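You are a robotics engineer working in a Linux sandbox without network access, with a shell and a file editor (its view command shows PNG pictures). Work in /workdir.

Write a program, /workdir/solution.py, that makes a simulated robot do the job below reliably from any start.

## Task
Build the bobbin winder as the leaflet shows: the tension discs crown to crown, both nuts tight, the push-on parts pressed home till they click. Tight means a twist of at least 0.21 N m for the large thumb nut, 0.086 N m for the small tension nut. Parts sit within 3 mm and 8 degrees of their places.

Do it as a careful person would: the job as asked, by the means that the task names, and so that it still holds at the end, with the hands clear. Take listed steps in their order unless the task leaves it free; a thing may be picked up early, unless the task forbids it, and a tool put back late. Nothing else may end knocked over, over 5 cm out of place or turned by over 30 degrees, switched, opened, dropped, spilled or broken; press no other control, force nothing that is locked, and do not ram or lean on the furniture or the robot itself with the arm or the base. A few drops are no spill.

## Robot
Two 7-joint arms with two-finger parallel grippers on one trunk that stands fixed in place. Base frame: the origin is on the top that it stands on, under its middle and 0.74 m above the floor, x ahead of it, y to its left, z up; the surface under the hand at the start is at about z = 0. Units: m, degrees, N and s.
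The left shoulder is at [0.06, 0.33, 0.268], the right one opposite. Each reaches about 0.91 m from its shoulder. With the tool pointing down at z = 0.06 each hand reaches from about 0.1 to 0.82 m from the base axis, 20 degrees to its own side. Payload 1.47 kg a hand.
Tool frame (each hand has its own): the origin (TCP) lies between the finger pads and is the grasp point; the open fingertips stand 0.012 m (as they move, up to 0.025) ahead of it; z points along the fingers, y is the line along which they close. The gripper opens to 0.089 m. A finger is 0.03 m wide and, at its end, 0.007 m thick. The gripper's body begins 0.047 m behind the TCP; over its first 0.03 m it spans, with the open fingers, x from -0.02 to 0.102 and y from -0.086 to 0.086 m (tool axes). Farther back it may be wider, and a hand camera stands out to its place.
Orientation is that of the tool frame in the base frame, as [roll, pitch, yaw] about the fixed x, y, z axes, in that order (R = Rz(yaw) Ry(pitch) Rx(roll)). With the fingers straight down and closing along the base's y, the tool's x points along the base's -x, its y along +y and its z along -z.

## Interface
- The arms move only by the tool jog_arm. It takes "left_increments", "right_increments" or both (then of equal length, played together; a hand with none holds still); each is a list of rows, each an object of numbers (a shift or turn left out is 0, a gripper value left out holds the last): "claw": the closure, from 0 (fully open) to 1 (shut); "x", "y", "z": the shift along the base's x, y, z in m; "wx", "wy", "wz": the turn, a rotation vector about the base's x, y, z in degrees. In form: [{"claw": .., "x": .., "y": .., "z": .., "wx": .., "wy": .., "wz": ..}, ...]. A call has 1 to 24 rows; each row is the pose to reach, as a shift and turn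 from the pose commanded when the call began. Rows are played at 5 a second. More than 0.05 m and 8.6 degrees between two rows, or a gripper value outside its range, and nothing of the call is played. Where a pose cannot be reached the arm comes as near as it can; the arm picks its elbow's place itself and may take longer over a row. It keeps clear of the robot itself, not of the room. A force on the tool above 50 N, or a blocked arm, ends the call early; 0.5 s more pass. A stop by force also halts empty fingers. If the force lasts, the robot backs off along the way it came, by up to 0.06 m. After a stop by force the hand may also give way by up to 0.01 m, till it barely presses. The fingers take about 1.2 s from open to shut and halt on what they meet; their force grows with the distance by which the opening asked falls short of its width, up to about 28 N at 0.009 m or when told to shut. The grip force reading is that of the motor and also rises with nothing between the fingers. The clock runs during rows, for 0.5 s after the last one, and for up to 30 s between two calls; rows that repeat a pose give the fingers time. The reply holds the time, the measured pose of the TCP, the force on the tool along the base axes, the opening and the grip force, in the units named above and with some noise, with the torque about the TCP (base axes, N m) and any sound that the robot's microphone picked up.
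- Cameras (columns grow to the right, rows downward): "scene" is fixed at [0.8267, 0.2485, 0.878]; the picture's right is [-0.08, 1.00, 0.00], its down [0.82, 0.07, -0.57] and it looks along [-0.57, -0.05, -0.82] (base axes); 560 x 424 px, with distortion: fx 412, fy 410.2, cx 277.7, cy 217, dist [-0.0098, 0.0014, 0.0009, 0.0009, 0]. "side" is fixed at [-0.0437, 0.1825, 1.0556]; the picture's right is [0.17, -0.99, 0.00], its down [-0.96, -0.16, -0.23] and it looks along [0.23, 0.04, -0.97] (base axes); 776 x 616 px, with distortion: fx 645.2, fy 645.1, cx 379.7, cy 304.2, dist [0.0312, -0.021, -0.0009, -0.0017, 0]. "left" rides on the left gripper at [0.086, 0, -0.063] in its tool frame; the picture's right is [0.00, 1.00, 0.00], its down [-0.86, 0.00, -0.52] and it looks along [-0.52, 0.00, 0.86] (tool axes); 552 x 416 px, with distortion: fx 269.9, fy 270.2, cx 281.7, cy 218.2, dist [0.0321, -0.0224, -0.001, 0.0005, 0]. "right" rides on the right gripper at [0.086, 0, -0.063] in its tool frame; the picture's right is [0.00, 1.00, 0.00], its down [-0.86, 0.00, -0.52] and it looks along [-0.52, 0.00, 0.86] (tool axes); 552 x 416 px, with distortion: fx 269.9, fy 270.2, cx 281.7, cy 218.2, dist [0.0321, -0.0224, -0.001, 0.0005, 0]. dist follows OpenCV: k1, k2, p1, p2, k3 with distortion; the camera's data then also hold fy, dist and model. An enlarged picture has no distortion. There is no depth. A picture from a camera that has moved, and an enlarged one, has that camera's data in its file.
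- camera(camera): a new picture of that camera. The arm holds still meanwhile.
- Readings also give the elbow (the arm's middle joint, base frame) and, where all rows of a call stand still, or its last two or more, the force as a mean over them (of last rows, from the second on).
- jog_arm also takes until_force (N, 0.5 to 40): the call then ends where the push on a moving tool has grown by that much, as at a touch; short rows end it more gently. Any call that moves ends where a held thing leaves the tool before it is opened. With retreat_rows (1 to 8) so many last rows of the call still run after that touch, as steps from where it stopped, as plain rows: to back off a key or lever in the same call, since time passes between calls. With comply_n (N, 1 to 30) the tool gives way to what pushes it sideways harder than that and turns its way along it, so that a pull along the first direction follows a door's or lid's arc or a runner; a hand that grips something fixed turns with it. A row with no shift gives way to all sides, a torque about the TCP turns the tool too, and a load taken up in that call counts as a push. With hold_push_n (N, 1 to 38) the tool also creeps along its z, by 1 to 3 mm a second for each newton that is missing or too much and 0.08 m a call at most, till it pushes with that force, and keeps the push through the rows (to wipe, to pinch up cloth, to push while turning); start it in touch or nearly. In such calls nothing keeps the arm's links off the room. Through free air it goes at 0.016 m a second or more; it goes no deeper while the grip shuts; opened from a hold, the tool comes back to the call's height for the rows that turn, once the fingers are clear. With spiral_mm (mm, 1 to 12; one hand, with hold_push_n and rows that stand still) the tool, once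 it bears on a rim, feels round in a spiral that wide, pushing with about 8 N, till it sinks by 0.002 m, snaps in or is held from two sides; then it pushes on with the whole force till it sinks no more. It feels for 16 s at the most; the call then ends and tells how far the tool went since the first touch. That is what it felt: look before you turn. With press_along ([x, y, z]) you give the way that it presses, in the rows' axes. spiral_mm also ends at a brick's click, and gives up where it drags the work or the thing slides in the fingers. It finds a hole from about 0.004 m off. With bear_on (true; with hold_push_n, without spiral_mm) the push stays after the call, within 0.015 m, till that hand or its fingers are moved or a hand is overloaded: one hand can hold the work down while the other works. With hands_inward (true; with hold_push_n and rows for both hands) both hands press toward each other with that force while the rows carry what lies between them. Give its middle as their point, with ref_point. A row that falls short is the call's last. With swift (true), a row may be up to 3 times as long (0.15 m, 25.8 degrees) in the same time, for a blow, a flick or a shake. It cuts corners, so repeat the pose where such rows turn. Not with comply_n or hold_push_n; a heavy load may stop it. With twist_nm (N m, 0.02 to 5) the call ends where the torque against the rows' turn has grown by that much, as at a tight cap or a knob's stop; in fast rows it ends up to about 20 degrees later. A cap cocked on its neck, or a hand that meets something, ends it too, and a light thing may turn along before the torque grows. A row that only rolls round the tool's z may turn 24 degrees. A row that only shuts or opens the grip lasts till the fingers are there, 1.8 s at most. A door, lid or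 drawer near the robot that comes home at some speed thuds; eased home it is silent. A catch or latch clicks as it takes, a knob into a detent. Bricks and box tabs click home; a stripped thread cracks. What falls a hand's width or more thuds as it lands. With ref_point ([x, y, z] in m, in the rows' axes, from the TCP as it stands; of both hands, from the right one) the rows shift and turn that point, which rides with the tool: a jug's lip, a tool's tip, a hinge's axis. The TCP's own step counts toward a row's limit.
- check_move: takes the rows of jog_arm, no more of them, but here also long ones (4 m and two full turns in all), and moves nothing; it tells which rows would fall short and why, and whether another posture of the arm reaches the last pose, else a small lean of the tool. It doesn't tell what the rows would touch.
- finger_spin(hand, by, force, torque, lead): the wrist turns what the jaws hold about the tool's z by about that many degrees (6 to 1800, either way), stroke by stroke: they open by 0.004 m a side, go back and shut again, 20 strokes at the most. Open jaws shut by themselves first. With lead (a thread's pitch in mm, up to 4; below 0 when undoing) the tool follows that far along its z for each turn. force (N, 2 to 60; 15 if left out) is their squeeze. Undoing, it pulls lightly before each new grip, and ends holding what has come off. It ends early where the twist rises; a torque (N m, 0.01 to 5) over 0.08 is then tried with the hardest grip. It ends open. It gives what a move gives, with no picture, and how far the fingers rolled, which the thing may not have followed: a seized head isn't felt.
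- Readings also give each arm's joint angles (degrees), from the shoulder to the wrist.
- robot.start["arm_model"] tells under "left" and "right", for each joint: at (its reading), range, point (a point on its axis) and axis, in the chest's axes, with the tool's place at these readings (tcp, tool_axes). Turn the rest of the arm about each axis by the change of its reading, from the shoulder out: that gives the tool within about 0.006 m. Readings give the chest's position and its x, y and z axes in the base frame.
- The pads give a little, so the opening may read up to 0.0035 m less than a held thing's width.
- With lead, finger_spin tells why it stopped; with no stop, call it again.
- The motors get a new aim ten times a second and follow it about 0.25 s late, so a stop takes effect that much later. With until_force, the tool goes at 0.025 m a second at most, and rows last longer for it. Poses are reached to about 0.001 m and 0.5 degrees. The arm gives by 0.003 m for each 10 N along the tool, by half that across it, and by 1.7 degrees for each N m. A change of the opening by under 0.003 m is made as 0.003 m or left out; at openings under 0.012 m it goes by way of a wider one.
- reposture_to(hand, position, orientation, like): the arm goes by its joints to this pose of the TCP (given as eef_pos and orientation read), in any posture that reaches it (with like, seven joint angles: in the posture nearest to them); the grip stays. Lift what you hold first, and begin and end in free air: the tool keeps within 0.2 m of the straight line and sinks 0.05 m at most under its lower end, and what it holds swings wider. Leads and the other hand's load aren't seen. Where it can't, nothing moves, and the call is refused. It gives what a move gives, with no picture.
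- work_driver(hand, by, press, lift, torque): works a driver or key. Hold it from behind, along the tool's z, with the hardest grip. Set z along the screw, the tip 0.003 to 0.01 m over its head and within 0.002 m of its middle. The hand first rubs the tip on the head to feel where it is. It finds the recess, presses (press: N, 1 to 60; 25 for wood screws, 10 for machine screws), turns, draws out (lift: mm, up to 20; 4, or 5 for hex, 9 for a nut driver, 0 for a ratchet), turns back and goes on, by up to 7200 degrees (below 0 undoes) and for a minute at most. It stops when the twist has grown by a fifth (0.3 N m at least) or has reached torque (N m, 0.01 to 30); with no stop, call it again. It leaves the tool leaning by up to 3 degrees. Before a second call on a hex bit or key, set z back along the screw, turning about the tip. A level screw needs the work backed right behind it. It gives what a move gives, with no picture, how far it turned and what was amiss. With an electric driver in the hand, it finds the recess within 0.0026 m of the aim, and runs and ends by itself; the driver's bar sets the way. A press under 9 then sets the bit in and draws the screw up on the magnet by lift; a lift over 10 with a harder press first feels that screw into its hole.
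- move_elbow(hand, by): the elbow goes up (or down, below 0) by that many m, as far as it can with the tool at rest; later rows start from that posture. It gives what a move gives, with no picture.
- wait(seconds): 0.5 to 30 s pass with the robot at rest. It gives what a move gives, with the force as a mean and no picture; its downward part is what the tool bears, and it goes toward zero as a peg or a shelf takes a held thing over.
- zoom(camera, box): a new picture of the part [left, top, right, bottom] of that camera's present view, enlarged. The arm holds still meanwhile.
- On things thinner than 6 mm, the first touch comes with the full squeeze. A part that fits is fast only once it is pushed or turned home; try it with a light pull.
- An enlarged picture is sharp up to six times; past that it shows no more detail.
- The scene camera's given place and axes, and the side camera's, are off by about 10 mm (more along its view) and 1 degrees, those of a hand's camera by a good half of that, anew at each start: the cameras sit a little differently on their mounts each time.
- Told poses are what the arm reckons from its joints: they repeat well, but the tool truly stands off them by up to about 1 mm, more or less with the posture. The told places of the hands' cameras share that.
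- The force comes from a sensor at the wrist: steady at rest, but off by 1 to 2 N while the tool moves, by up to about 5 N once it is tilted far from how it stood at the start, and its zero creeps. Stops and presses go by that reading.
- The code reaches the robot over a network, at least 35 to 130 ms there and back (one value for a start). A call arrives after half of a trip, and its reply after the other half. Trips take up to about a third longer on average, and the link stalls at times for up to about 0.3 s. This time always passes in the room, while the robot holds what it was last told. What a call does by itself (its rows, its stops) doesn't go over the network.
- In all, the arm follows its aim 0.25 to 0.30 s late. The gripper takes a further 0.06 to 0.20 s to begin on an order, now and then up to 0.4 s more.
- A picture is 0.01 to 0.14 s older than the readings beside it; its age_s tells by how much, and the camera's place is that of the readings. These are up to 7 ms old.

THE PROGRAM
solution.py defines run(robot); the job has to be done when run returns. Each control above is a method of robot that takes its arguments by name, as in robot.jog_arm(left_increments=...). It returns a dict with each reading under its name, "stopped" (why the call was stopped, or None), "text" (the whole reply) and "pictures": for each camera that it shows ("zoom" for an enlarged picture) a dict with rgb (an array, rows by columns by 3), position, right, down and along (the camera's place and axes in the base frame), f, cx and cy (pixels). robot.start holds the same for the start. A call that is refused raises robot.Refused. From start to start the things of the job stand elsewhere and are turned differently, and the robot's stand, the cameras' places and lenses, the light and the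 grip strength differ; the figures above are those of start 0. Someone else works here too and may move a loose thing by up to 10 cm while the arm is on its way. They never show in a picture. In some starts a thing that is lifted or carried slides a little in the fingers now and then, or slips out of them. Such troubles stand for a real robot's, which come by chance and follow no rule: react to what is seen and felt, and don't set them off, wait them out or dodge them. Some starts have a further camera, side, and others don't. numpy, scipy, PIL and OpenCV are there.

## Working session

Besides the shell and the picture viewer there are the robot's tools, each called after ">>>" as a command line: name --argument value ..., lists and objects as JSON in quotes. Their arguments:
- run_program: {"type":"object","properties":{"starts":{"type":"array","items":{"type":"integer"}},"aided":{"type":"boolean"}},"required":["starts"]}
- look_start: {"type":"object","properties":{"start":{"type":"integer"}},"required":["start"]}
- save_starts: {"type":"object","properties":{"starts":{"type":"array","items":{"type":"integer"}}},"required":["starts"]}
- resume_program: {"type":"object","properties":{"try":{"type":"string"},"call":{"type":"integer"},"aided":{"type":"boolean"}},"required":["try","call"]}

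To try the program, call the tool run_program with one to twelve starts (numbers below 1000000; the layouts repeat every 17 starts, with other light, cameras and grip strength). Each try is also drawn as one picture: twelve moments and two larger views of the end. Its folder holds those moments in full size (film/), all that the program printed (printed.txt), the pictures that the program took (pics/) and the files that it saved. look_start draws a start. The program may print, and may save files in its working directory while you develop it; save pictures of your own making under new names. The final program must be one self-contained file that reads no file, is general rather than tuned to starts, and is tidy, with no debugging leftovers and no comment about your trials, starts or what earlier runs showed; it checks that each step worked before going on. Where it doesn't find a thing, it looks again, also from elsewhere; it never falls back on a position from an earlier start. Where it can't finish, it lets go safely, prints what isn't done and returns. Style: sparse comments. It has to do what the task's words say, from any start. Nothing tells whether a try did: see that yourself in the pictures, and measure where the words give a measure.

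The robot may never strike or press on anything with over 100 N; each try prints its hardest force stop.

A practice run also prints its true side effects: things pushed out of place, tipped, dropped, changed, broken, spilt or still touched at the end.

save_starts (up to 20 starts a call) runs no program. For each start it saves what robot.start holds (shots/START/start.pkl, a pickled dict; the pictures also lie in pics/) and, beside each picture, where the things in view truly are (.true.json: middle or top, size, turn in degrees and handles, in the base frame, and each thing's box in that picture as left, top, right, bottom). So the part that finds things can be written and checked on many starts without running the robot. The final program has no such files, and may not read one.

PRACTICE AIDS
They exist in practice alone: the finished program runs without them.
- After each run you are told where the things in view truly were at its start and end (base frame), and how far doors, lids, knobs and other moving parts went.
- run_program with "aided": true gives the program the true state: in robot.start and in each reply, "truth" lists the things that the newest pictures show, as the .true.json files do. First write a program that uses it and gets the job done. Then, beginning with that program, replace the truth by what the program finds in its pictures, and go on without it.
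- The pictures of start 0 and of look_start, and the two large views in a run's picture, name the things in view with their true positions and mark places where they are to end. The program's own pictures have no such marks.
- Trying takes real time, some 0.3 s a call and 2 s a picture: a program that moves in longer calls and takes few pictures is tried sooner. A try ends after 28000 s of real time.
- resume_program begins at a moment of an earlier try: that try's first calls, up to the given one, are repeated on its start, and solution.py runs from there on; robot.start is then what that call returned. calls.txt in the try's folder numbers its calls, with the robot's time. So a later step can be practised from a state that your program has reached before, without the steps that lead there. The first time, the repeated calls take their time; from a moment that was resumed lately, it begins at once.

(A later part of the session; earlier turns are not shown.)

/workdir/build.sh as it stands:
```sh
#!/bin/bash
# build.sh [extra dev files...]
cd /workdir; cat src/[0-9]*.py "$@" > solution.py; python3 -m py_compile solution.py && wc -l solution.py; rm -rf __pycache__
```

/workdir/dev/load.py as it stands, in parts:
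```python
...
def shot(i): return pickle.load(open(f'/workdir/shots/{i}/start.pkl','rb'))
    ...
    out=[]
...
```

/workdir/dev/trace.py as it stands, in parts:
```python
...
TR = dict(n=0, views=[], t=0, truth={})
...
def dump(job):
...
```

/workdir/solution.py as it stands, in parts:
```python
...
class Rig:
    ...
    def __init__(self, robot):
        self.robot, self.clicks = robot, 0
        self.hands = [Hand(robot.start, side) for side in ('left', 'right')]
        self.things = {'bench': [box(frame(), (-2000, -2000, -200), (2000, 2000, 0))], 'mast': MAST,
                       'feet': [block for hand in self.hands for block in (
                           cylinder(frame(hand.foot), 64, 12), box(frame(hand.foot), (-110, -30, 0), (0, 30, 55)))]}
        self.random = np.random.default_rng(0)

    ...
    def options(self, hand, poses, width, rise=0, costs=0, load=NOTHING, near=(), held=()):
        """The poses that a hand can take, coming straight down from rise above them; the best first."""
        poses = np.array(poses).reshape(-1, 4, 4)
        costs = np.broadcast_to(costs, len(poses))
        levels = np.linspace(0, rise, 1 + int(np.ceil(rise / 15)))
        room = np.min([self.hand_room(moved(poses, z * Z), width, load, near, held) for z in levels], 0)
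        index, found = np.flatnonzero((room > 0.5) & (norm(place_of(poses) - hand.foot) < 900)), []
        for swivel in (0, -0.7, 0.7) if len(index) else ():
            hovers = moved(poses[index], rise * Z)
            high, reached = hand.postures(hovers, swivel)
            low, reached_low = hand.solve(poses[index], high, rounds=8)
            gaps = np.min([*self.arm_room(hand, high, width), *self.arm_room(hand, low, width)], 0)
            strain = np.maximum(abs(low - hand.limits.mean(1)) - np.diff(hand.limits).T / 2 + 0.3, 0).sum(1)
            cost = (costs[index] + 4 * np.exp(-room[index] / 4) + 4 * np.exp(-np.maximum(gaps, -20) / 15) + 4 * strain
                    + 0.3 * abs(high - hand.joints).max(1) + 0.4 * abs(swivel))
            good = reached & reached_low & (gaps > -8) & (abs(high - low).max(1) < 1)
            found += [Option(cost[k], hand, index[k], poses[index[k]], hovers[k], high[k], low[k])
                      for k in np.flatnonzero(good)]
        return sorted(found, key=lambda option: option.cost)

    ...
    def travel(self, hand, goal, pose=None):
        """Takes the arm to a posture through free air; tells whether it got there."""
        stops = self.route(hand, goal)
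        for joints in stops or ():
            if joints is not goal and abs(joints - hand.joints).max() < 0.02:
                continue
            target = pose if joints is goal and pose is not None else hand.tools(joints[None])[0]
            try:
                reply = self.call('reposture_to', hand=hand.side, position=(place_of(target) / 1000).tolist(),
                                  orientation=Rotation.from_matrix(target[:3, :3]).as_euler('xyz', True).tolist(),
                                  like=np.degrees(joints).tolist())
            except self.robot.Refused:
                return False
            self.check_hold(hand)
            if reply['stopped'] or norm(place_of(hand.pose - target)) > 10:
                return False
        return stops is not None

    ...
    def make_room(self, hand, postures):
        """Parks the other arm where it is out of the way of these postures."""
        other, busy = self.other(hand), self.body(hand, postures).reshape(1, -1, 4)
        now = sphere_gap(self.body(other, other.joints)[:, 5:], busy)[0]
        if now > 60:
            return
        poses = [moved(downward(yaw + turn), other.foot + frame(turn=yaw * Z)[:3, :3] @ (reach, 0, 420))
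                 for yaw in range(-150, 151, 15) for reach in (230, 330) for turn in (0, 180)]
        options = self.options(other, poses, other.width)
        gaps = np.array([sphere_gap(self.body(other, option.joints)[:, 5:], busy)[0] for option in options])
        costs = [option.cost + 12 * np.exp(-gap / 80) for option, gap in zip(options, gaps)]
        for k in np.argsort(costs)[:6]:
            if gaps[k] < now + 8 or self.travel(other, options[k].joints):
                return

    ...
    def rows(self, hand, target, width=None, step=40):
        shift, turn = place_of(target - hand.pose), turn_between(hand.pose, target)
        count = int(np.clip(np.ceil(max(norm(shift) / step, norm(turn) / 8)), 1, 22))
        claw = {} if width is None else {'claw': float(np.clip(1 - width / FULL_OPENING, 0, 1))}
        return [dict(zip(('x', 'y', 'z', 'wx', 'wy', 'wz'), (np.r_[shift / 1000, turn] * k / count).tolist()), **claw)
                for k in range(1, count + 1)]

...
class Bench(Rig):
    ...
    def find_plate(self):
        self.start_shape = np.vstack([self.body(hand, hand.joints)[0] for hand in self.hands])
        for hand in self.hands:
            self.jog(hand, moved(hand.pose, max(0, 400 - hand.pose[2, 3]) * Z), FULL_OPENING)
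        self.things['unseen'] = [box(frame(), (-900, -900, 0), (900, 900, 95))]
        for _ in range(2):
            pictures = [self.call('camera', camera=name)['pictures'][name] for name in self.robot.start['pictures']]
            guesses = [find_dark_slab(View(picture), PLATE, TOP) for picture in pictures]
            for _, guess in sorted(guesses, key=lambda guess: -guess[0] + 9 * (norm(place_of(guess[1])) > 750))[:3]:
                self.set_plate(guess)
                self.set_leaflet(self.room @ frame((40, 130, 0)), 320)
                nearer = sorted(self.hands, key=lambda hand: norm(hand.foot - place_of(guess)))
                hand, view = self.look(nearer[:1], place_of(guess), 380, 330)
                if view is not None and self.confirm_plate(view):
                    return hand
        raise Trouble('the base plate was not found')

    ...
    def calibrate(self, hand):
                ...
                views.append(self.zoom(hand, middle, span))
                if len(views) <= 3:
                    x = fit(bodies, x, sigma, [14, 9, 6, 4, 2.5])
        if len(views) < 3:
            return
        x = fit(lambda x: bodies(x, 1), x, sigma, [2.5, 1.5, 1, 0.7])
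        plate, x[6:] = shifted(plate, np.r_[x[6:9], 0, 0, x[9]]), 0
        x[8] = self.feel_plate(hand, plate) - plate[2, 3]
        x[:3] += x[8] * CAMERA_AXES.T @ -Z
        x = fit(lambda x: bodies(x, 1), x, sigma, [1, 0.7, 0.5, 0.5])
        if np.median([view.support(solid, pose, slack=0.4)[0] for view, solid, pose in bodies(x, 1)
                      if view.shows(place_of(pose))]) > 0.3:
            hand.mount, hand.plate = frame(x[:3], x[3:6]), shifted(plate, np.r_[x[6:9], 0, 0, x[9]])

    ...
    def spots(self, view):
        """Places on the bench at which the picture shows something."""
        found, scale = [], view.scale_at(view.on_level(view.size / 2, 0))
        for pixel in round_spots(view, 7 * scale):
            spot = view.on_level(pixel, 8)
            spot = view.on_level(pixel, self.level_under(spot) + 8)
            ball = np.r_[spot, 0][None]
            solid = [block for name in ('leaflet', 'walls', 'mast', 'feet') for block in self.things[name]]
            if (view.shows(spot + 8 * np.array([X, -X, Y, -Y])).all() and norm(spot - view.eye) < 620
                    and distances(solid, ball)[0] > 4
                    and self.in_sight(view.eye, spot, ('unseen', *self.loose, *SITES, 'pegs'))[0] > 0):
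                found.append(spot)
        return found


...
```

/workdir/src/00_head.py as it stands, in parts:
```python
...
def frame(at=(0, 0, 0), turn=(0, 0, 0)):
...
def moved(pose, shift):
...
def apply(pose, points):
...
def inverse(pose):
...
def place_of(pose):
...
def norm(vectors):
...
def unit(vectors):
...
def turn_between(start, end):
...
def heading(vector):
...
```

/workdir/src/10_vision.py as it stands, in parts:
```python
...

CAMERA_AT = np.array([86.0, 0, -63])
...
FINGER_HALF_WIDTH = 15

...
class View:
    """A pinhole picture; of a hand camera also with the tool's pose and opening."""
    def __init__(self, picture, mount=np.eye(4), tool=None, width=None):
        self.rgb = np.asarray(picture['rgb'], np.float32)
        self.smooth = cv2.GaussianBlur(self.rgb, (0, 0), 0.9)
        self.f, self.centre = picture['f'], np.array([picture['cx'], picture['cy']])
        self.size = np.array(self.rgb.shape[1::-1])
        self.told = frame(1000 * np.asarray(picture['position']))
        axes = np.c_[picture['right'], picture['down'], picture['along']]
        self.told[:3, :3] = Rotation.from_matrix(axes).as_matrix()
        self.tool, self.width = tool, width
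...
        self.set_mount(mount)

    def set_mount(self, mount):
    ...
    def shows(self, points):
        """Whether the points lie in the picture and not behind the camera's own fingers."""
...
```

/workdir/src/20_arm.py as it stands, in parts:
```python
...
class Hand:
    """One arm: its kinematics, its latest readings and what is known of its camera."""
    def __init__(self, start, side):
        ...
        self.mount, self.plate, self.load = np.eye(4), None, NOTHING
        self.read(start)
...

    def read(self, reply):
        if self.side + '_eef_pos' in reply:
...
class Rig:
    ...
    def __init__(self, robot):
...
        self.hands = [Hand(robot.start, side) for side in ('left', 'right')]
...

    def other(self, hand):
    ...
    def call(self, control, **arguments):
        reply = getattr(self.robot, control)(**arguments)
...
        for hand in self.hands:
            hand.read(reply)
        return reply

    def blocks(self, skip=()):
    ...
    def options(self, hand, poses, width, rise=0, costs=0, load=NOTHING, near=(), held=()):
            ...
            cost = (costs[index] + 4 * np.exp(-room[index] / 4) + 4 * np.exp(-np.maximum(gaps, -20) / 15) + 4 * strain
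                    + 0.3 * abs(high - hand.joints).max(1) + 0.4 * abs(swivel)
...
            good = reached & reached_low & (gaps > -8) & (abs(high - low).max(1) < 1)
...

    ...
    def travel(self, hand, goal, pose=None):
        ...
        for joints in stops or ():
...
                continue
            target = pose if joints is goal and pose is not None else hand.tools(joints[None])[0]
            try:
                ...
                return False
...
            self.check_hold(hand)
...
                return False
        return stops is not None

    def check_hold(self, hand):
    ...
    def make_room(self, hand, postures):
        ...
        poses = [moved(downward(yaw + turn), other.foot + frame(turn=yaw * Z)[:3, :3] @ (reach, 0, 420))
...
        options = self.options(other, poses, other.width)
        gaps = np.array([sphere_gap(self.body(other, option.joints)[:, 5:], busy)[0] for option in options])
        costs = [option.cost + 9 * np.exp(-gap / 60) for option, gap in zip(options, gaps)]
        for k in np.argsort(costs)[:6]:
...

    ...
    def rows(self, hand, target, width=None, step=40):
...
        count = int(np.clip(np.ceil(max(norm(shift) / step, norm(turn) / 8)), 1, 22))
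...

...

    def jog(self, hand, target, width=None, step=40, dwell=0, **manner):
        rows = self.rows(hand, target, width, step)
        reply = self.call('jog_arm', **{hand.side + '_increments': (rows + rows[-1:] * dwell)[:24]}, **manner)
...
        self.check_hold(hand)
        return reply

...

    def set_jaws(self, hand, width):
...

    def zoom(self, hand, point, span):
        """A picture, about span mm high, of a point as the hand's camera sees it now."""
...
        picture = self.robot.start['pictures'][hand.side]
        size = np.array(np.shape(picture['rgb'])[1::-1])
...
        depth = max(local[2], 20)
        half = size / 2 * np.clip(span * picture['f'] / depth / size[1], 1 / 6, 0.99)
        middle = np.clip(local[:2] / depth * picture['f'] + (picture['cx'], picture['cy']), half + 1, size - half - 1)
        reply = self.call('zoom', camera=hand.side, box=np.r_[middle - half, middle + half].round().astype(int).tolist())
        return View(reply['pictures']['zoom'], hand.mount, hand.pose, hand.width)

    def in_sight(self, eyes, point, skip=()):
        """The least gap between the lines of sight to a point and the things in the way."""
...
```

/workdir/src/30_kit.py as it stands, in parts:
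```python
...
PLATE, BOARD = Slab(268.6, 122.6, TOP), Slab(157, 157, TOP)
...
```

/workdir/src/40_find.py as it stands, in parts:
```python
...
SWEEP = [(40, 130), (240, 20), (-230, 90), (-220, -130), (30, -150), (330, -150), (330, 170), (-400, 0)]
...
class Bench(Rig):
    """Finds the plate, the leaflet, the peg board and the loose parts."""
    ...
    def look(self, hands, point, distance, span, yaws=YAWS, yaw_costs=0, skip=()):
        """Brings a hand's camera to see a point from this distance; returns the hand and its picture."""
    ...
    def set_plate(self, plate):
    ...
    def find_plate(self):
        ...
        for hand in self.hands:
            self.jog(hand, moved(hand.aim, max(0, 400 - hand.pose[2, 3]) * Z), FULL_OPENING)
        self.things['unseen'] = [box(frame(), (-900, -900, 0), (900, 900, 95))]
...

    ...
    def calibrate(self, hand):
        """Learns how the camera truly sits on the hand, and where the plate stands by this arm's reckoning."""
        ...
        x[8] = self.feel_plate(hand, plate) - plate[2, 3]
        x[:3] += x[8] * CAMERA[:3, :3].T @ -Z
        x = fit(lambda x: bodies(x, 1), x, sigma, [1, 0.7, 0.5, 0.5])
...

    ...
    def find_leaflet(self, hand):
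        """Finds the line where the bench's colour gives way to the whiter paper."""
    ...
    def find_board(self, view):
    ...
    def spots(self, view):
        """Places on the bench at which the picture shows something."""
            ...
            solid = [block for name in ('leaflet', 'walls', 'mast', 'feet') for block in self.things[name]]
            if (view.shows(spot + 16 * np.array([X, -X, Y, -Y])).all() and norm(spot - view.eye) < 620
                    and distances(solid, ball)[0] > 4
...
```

View /workdir/v/a.png

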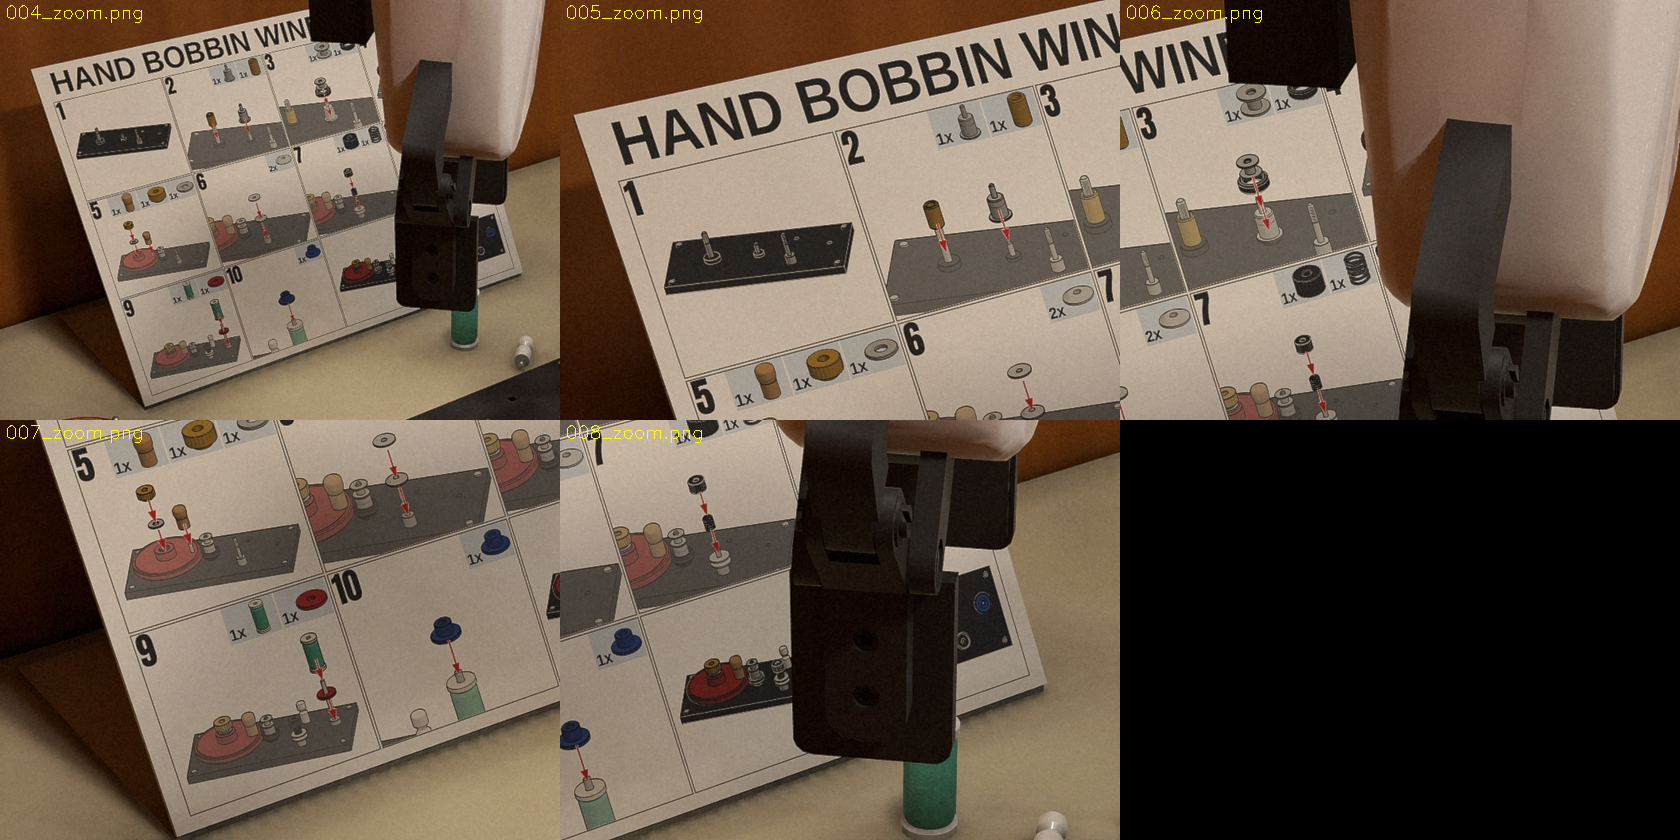

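```bash
cd /workdir && python3 - <<'E'
import re
def sub(f,a,b):
    s=open(f).read(); assert s.count(a)==1,(f,a,s.count(a)); open(f,'w').write(s.replace(a,b))
f='src/10_vision.py'
sub(f,"""        self.tool, self.width = tool, width
        self.set_mount(mount)
""","""        self.tool, self.width = tool, width
        if tool is not None:
            self.tool = frame(place_of(tool))
            self.tool[:3, :3] = self.told[:3, :3] @ CAMERA[:3, :3].T
            self.told = self.tool @ CAMERA
        self.set_mount(mount)
""")
sub(f,"""CAMERA_AT = np.array([86.0, 0, -63])
CAMERA_AXES = np.array([[0, 1, 0], [-0.8558, 0, -0.5173], [-0.5173, 0, 0.8558]]).T
""","""CAMERA_AT = np.array([86.0, 0, -63])
CAMERA = frame(CAMERA_AT, -31.15 * Y) @ frame(turn=90 * Z)
""")
f='src/20_arm.py'
sub(f,"""        self.read(start)

""","""        self.read(start)
        self.aim = self.pose

""")
sub(f,"""for yaw in range(-150, 151, 15) for reach in (230, 330) for turn in (0, 180)]""",
"""for yaw in np.sign(other.foot[1]) * np.arange(-20, 141, 20)
                 for reach in (250, 350) for turn in range(0, 360, 90)]""")
sub(f,"12 * np.exp(-gap / 80)","9 * np.exp(-gap / 60)")
sub(f,"""            if joints is not goal and abs(joints - hand.joints).max() < 0.02:
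                continue
""","""            if joints is not goal and min(abs(joints - hand.joints).max(), abs(joints - goal).max()) < 0.02:
                continue
""")
sub(f,"""            self.check_hold(hand)
            if reply['stopped'] or norm(place_of(hand.pose - target)) > 10:
                return False
""","""            arrived = not reply['stopped'] and norm(place_of(hand.pose - target)) < 10
            hand.aim = target if arrived else hand.pose
            self.check_hold(hand)
            if not arrived:
                return False
""")
sub(f,"""+ 0.3 * abs(high - hand.joints).max(1) + 0.4 * abs(swivel))""","""+ 0.3 * abs(high - hand.joints).max(1) + 0.4 * abs(swivel)
                    + (norm(place_of(hovers) - hand.foot) / 620) ** 6)""")
sub(f,"shift, turn = place_of(target - hand.pose), turn_between(hand.pose, target)","shift, turn = place_of(target - hand.aim), turn_between(hand.aim, target)")
s=open(f).read()
a=s.index("    def jog(self"); b=s.index("    def in_sight(")
s=s[:a]+'''    def jog(self, hand, target, width=None, step=40, dwell=0, **manner):
        rows = self.rows(hand, target, width, step)
        reply = self.call('jog_arm', **{hand.side + '_increments': (rows + rows[-1:] * dwell)[:24]}, **manner)
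        if reply['stopped']:
            way = unit(place_of(target - hand.aim))
            target = moved(target, way * (way @ place_of(hand.pose - target)))
        astray = norm(place_of(hand.pose - target)) > 3 or norm(turn_between(hand.pose, target)) > 2
        hand.aim = hand.pose if astray or 'hold_push_n' in manner else target
        self.check_hold(hand)
        return reply

    def corrected(self, hand, target):
        """A target, shifted by what the arm now falls short of its aim."""
        return moved(target, np.clip(place_of(hand.aim - hand.pose), -1.5, 1.5) * [1, 1, 0])

    def set_jaws(self, hand, width):
        self.jog(hand, hand.aim, width, dwell=1)

    def zoom(self, hand, point, span):
        """A picture, about span mm high, of a point as the hand's camera sees it now."""
        if not hand.still:
            self.call('wait', seconds=0.5)
        picture = self.robot.start['pictures'][hand.side]
        size = np.array(np.shape(picture['rgb'])[1::-1])
        local = apply(inverse(hand.pose @ CAMERA @ hand.mount), point)
        depth = max(local[2], 20)
        half = size / 2 * np.clip(span * picture['f'] / depth / size[1], 1 / 6, 0.99)
        middle = np.clip(local[:2] / depth * picture['f'] + (picture['cx'], picture['cy']), half + 1, size - half - 1)
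        reply = self.call('zoom', camera=hand.side, box=np.r_[middle - half, middle + half].round().astype(int).tolist())
        return View(reply['pictures']['zoom'], hand.mount, hand.pose, hand.width)

'''+s[b:]
open(f,'w').write(s)
sub(f,"""        for hand in self.hands:
            hand.read(reply)
        return reply
""","""        self.still = control in ('wait', 'zoom')
        for hand in self.hands:
            hand.read(reply)
        return reply
""")
sub(f,"if not hand.still:","if not self.still:")
sub(f,"self.robot, self.clicks = robot, 0","self.robot, self.clicks, self.still = robot, 0, False")
f='src/40_find.py'
sub(f,"CAMERA_AXES.T @ -Z","CAMERA[:3, :3].T @ -Z")
sub(f,"self.jog(hand, moved(hand.pose, max(0, 400","self.jog(hand, moved(hand.aim, max(0, 400")
sub(f,"view.shows(spot + 8 * np.array([X, -X, Y, -Y])).all()","view.shows(spot + 16 * np.array([X, -X, Y, -Y])).all()")
E
cd dev; python3 -c "
from load import *
print(CAMERA[:3,:3].T)
for i in range(0,17,4):
  s=shot(i)
  for side in ('left','right'):
    h=Hand(s,side); v=View(s['pictures'][side]); print((inverse(h.pose)@v.told)[:3].round(4).ravel()*[1000,1000,1000,1,1000,1000,1000,1,1000,1000,1000,1])
"; head -40 ../runs/008_start3/printed.txt | cut -c1-220
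```

```text
[[ 0.    1.    0.  ]
 [-0.86  0.   -0.52]
 [-0.52  0.    0.86]]
[  -0.3 -856.1 -516.8   86.4 1000.    -0.2   -0.3   -0.6    0.1 -516.8  856.1  -62.1]
[   0.9  -856.5  -516.2    86.69 1000.      0.8     0.4    -1.75    0.   -516.2   856.5   -63.55]
[   0.2  -855.4  -518.     86.01 1000.      0.      0.4    -0.55   -0.3  -518.    855.4   -62.35]
[  -0.2  -855.7  -517.4    84.49 1000.      0.5    -1.3    -0.84    1.4  -517.4   855.7   -62.25]
[   0.9  -856.4  -516.3    85.7  1000.      1.      0.1     0.21    0.4  -516.3   856.4   -62.2 ]
[  -0.5  -856.7  -515.8    85.19 1000.     -0.2    -0.6     1.7     0.4  -515.8   856.7   -63.55]
[   0.8  -855.7  -517.5    86.49 1000.      0.6     0.6     0.69   -0.2  -517.5   855.7   -61.85]
[   0.1  -855.7  -517.4    87.5  1000.      0.3    -0.3     1.65    0.4  -517.4   855.7   -63.6 ]
[  -0.9 -856.4 -516.4   85.6 1000.     0.3   -2.3    0.3    2.1 -516.4  856.4  -61.9]
[  -0.7  -856.   -516.9    84.4  1000.      0.3    -1.8     1.35    1.7  -516.9   856.    -62.9 ]
  [1.0] jog_arm left_increments:2r:z=60.90 claw=0.00 -> [383.7 258.4 399.7] w88.9 F [ 0.1 -0.3  0. ]   | left joints allow a turn about the tool's z of: [90.0, -350.0]
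  [2.2] jog_arm right_increments:3r:z=103.30 claw=0.00 -> [382.2 -82.7 399.6] w88.9 F [0.1 0.  0. ]   | right joints allow a turn about the tool's z of: [320.0, -30.0]
  [4.2] reposture_to hand:left like:[29, -28, 0, 159, 0, 49, -151] -> [316.1 187.2 139.9] w88.9 F [ 0.1  0.  -0.4] dq 1.0  | 
    rep 4.2 eef [316.1 187.2 139.9] [-179.9    0.  -180. ] fk [315.72 187.18 139.65]
    zoom None eef [0 0 0] 0 cam->tcp [315.68 186.72 139.48] [-179.89   -0.02 -179.97] fk [315.72 187.18 139.65]
    cam None eef [0 0 0] 0 cam->tcp [315.58 186.61 139.47] [-179.89   -0.02 -179.98] fk [315.72 187.18 139.65]
  [5.8] wait seconds:1 -> [382.4 -82.7 399.6] w88.9 F [ 0.1 -0.1  0. ]   | 
    wait 5.8 eef [316.2 187.  140. ] [-179.9    0.1  180. ] fk [316.1  186.39 140.32]
    zoom None eef [0 0 0] 0 cam->tcp [315.68 186.58 139.58] [-179.89   -0.02  180.  ] fk [316.1  186.39 140.32]
  [6.9] jog_arm left_increments:2r:x=-0.20 wx=0.10 wy=0.10 wz=0.00 -> [316.2 187.  140. ] w88.9 F [-0.1  0.1  0. ]   | left joints allow a turn about the tool's z of: [70.0, -360.0]
  [7.8] jog_arm left_increments:2r:x=-0.20 wx=0.10 wy=0.10 wz=0.00 -> [316.3 186.9 140. ] w88.9 F [-0.2 -0.2  0. ]   | left joints allow a turn about the tool's z of: [70.0, -360.0]
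  [8.8] jog_arm left_increments:2r:x=-0.30 y=0.10 wx=-0.30 wy=-0.30 wz=0.00 -> [315.5 187.7 140. ] w88.9 F [-0.2 -0.1 -0.3]   | left joints allow a turn about the tool's z of: [70.0, -360.0]
  [9.8] jog_arm left_increments:2r:x=0.50 y=-0.70 wx=0.10 -> [315.6 186.1 140. ] w88.9 F [-0.2 -0.1 -0.1]   | left joints allow a turn about the tool's z of: [70.0, -360.0]
  [10.8] jog_arm left_increments:2r:x=0.30 -> [315.6 186.2 140. ] w88.9 F [-0.2  0.  -0.1]   | left joints allow a turn about the tool's z of: [70.0, -360.0]
  [11.8] jog_arm left_increments:2r:x=0.30 -> [317.  186.4 140.2] w88.9 F [-0.1 -0.1  0. ]   | left joints allow a turn about the tool's z of: [70.0, -360.0]
  [12.7] jog_arm left_increments:2r:x=0.30 -> [316.9 186.3 140.2] w88.9 F [-0.1 -0.2 -0.1]   | left joints allow a turn about the tool's z of: [70.0, -360.0]
  [13.7] jog_arm left_increments:2r:x=-0.30 -> [316.9 186.3 140.2] w88.9 F [-0.1 -0.1  0.1]   | left joints allow a turn about the tool's z of: [70.0, -360.0]
  [14.7] jog_arm left_increments:2r:x=-0.30 -> [316.9 186.3 140.2] w88.9 F [-0.1 -0.2  0.1]   | left joints allow a turn about the tool's z of: [70.0, -360.0]
  [15.7] jog_arm left_increments:2r:x=-0.30 -> [315.3 186.2 139.9] w88.9 F [-0.2 -0.1 -0.3]   | left joints allow a turn about the tool's z of: [70.0, -360.0]
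  [16.6] jog_arm left_increments:2r:x=1.00 -> [317.  186.3 140. ] w88.9 F [-0.1 -0.2  0. ]   | left joints allow a turn about the tool's z of: [70.0, -360.0]
  [17.6] jog_arm left_increments:2r:x=-1.00 -> [315.4 186.4 139.8] w88.9 F [-0.2  0.   0. ]   | left joints allow a turn about the tool's z of: [70.0, -360.0]
  [18.6] jog_arm left_increments:2r: -> [315.5 186.4 139.9] w88.9 F [-0.1 -0.1  0. ]   | left joints allow a turn about the tool's z of: [70.0, -360.0]
  [19.6] jog_arm left_increments:2r: -> [315.5 186.4 139.9] w88.9 F [-0.1  0.   0. ]   | left joints allow a turn about the tool's z of: [70.0, -360.0]
  [20.3] jog_arm left_increments:1r:z=-30.00 -> [315.7 186.2 110. ] w88.9 F [-0.8  0.4  0. ]   | left joints allow a turn about the tool's z of: [70.0, -360.0]
  [21.4] wait seconds:0.5 -> [382.4 -82.7 399.6] w88.9 F [ 0.1 -0.1  0.1]   | 
    wait 21.4 eef [315.5 186.2 109.9] [-179.9    0.1 -180. ] fk [315.7  186.26 110.02]
  [22.1] jog_arm left_increments:1r:z=30.00 -> [315.4 186.2 140.4] w88.9 F [ 0.1  0.1 -0.2]   | left joints allow a turn about the tool's z of: [70.0, -360.0]
  [23.2] wait seconds:0.5 -> [382.4 -82.7 399.6] w88.9 F [0.1 0.  0. ]   | 
    wait 23.2 eef [315.5 186.3 140. ] [-179.9    0.  -180. ] fk [315.34 186.5  139.63]
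  [24.0] jog_arm left_increments:1r:z=-30.00 -> [315.8 186.3 110.7] w88.9 F [ 0.  -0.1  0.3]   | left joints allow a turn about the tool's z of: [70.0, -360.0]
  [25.0] wait seconds:0.5 -> [382.4 -82.8 399.6] w88.9 F [0.1 0.1 0.1]   | 
    wait 25.0 eef [316.  186.  110.2] [-179.9    0.1 -180. ] fk [316.01 185.79 110.14]
  [25.8] jog_arm left_increments:1r:z=30.00 -> [315.5 186.4 140.3] w88.9 F [-0.3 -0.2 -0.2]   | left joints allow a turn about the tool's z of: [70.0, -360.0]
  [26.8] wait seconds:0.5 -> [382.4 -82.7 399.6] w88.9 F [ 0.1 -0.1  0.1]   | 
    wait 26.8 eef [315.7 186.5 140.1] [-179.9    0.  -180. ] fk [315.33 186.48 139.61]
  [27.6] jog_arm left_increments:1r:z=1.00 -> [315.9 186.4 141. ] w88.9 F [-0.4 -0.1 -0.2]   | left joints allow a turn about the tool's z of: [70.0, -360.0]
t: 27.6
left_eef_pos: [0.3159, 0.1864, 0.141]
left_orientation: [-179.9, 0.1, -180.0]
left_contact_force: [-0.4, -0.1, -0.2]
```

```bash
cd /workdir && cat > dev/x_survey.py <<'E'


def run(robot):
    job = Bench(robot)
    try:
        hand = job.find_plate(); print('plate', place_of(job.plate), heading(job.plate[:3, 0]))
        TR['tag'] = 'calib'
        for h in (job.other(hand), hand):
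            job.calibrate(h); print('mount', h.side, place_of(h.mount), turn_between(np.eye(4), h.mount), None if h.plate is None else (place_of(h.plate), heading(h.plate[:3, 0])))
        hands = [h for h in (hand, job.other(hand)) if h.plate is not None]
        job.set_plate(hands[0].plate)
        TR['tag'] = 'leaf'
        job.find_leaflet(hands[0]); print('leaflet', apply(inverse(job.room), place_of(job.leaflet[0])), job.leaflet[1], heading((inverse(job.room) @ job.leaflet[0])[:3, 0]))
        done = []
        for u, v in SWEEP:
            TR['tag'] = 'scan'
            h, view = job.look(hands, apply(job.room, (u, v, 0)), 340, 300)
            if view is None: print('no view', u, v); continue
            hands.sort(key=lambda k: k is not h)
            if job.board is None and u == 240: job.find_board(view); print('board', job.board)
            TR['tag'] = 'spot'
            for s in job.spots(view):
                if all(norm(s - d) > 22 for d in done) and not (abs(apply(inverse(job.plate), s)) < PLATE.half + 5)[:2].all():
                    done.append(s); job.zoom(h, s, 80)
    except Trouble as e:
        print('TROUBLE', e)
    finally:
        dump(job)
        for _ in range(30): print('.')
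E
./build.sh dev/trace.py dev/x_survey.py
```

```text
1037 solution.py
```

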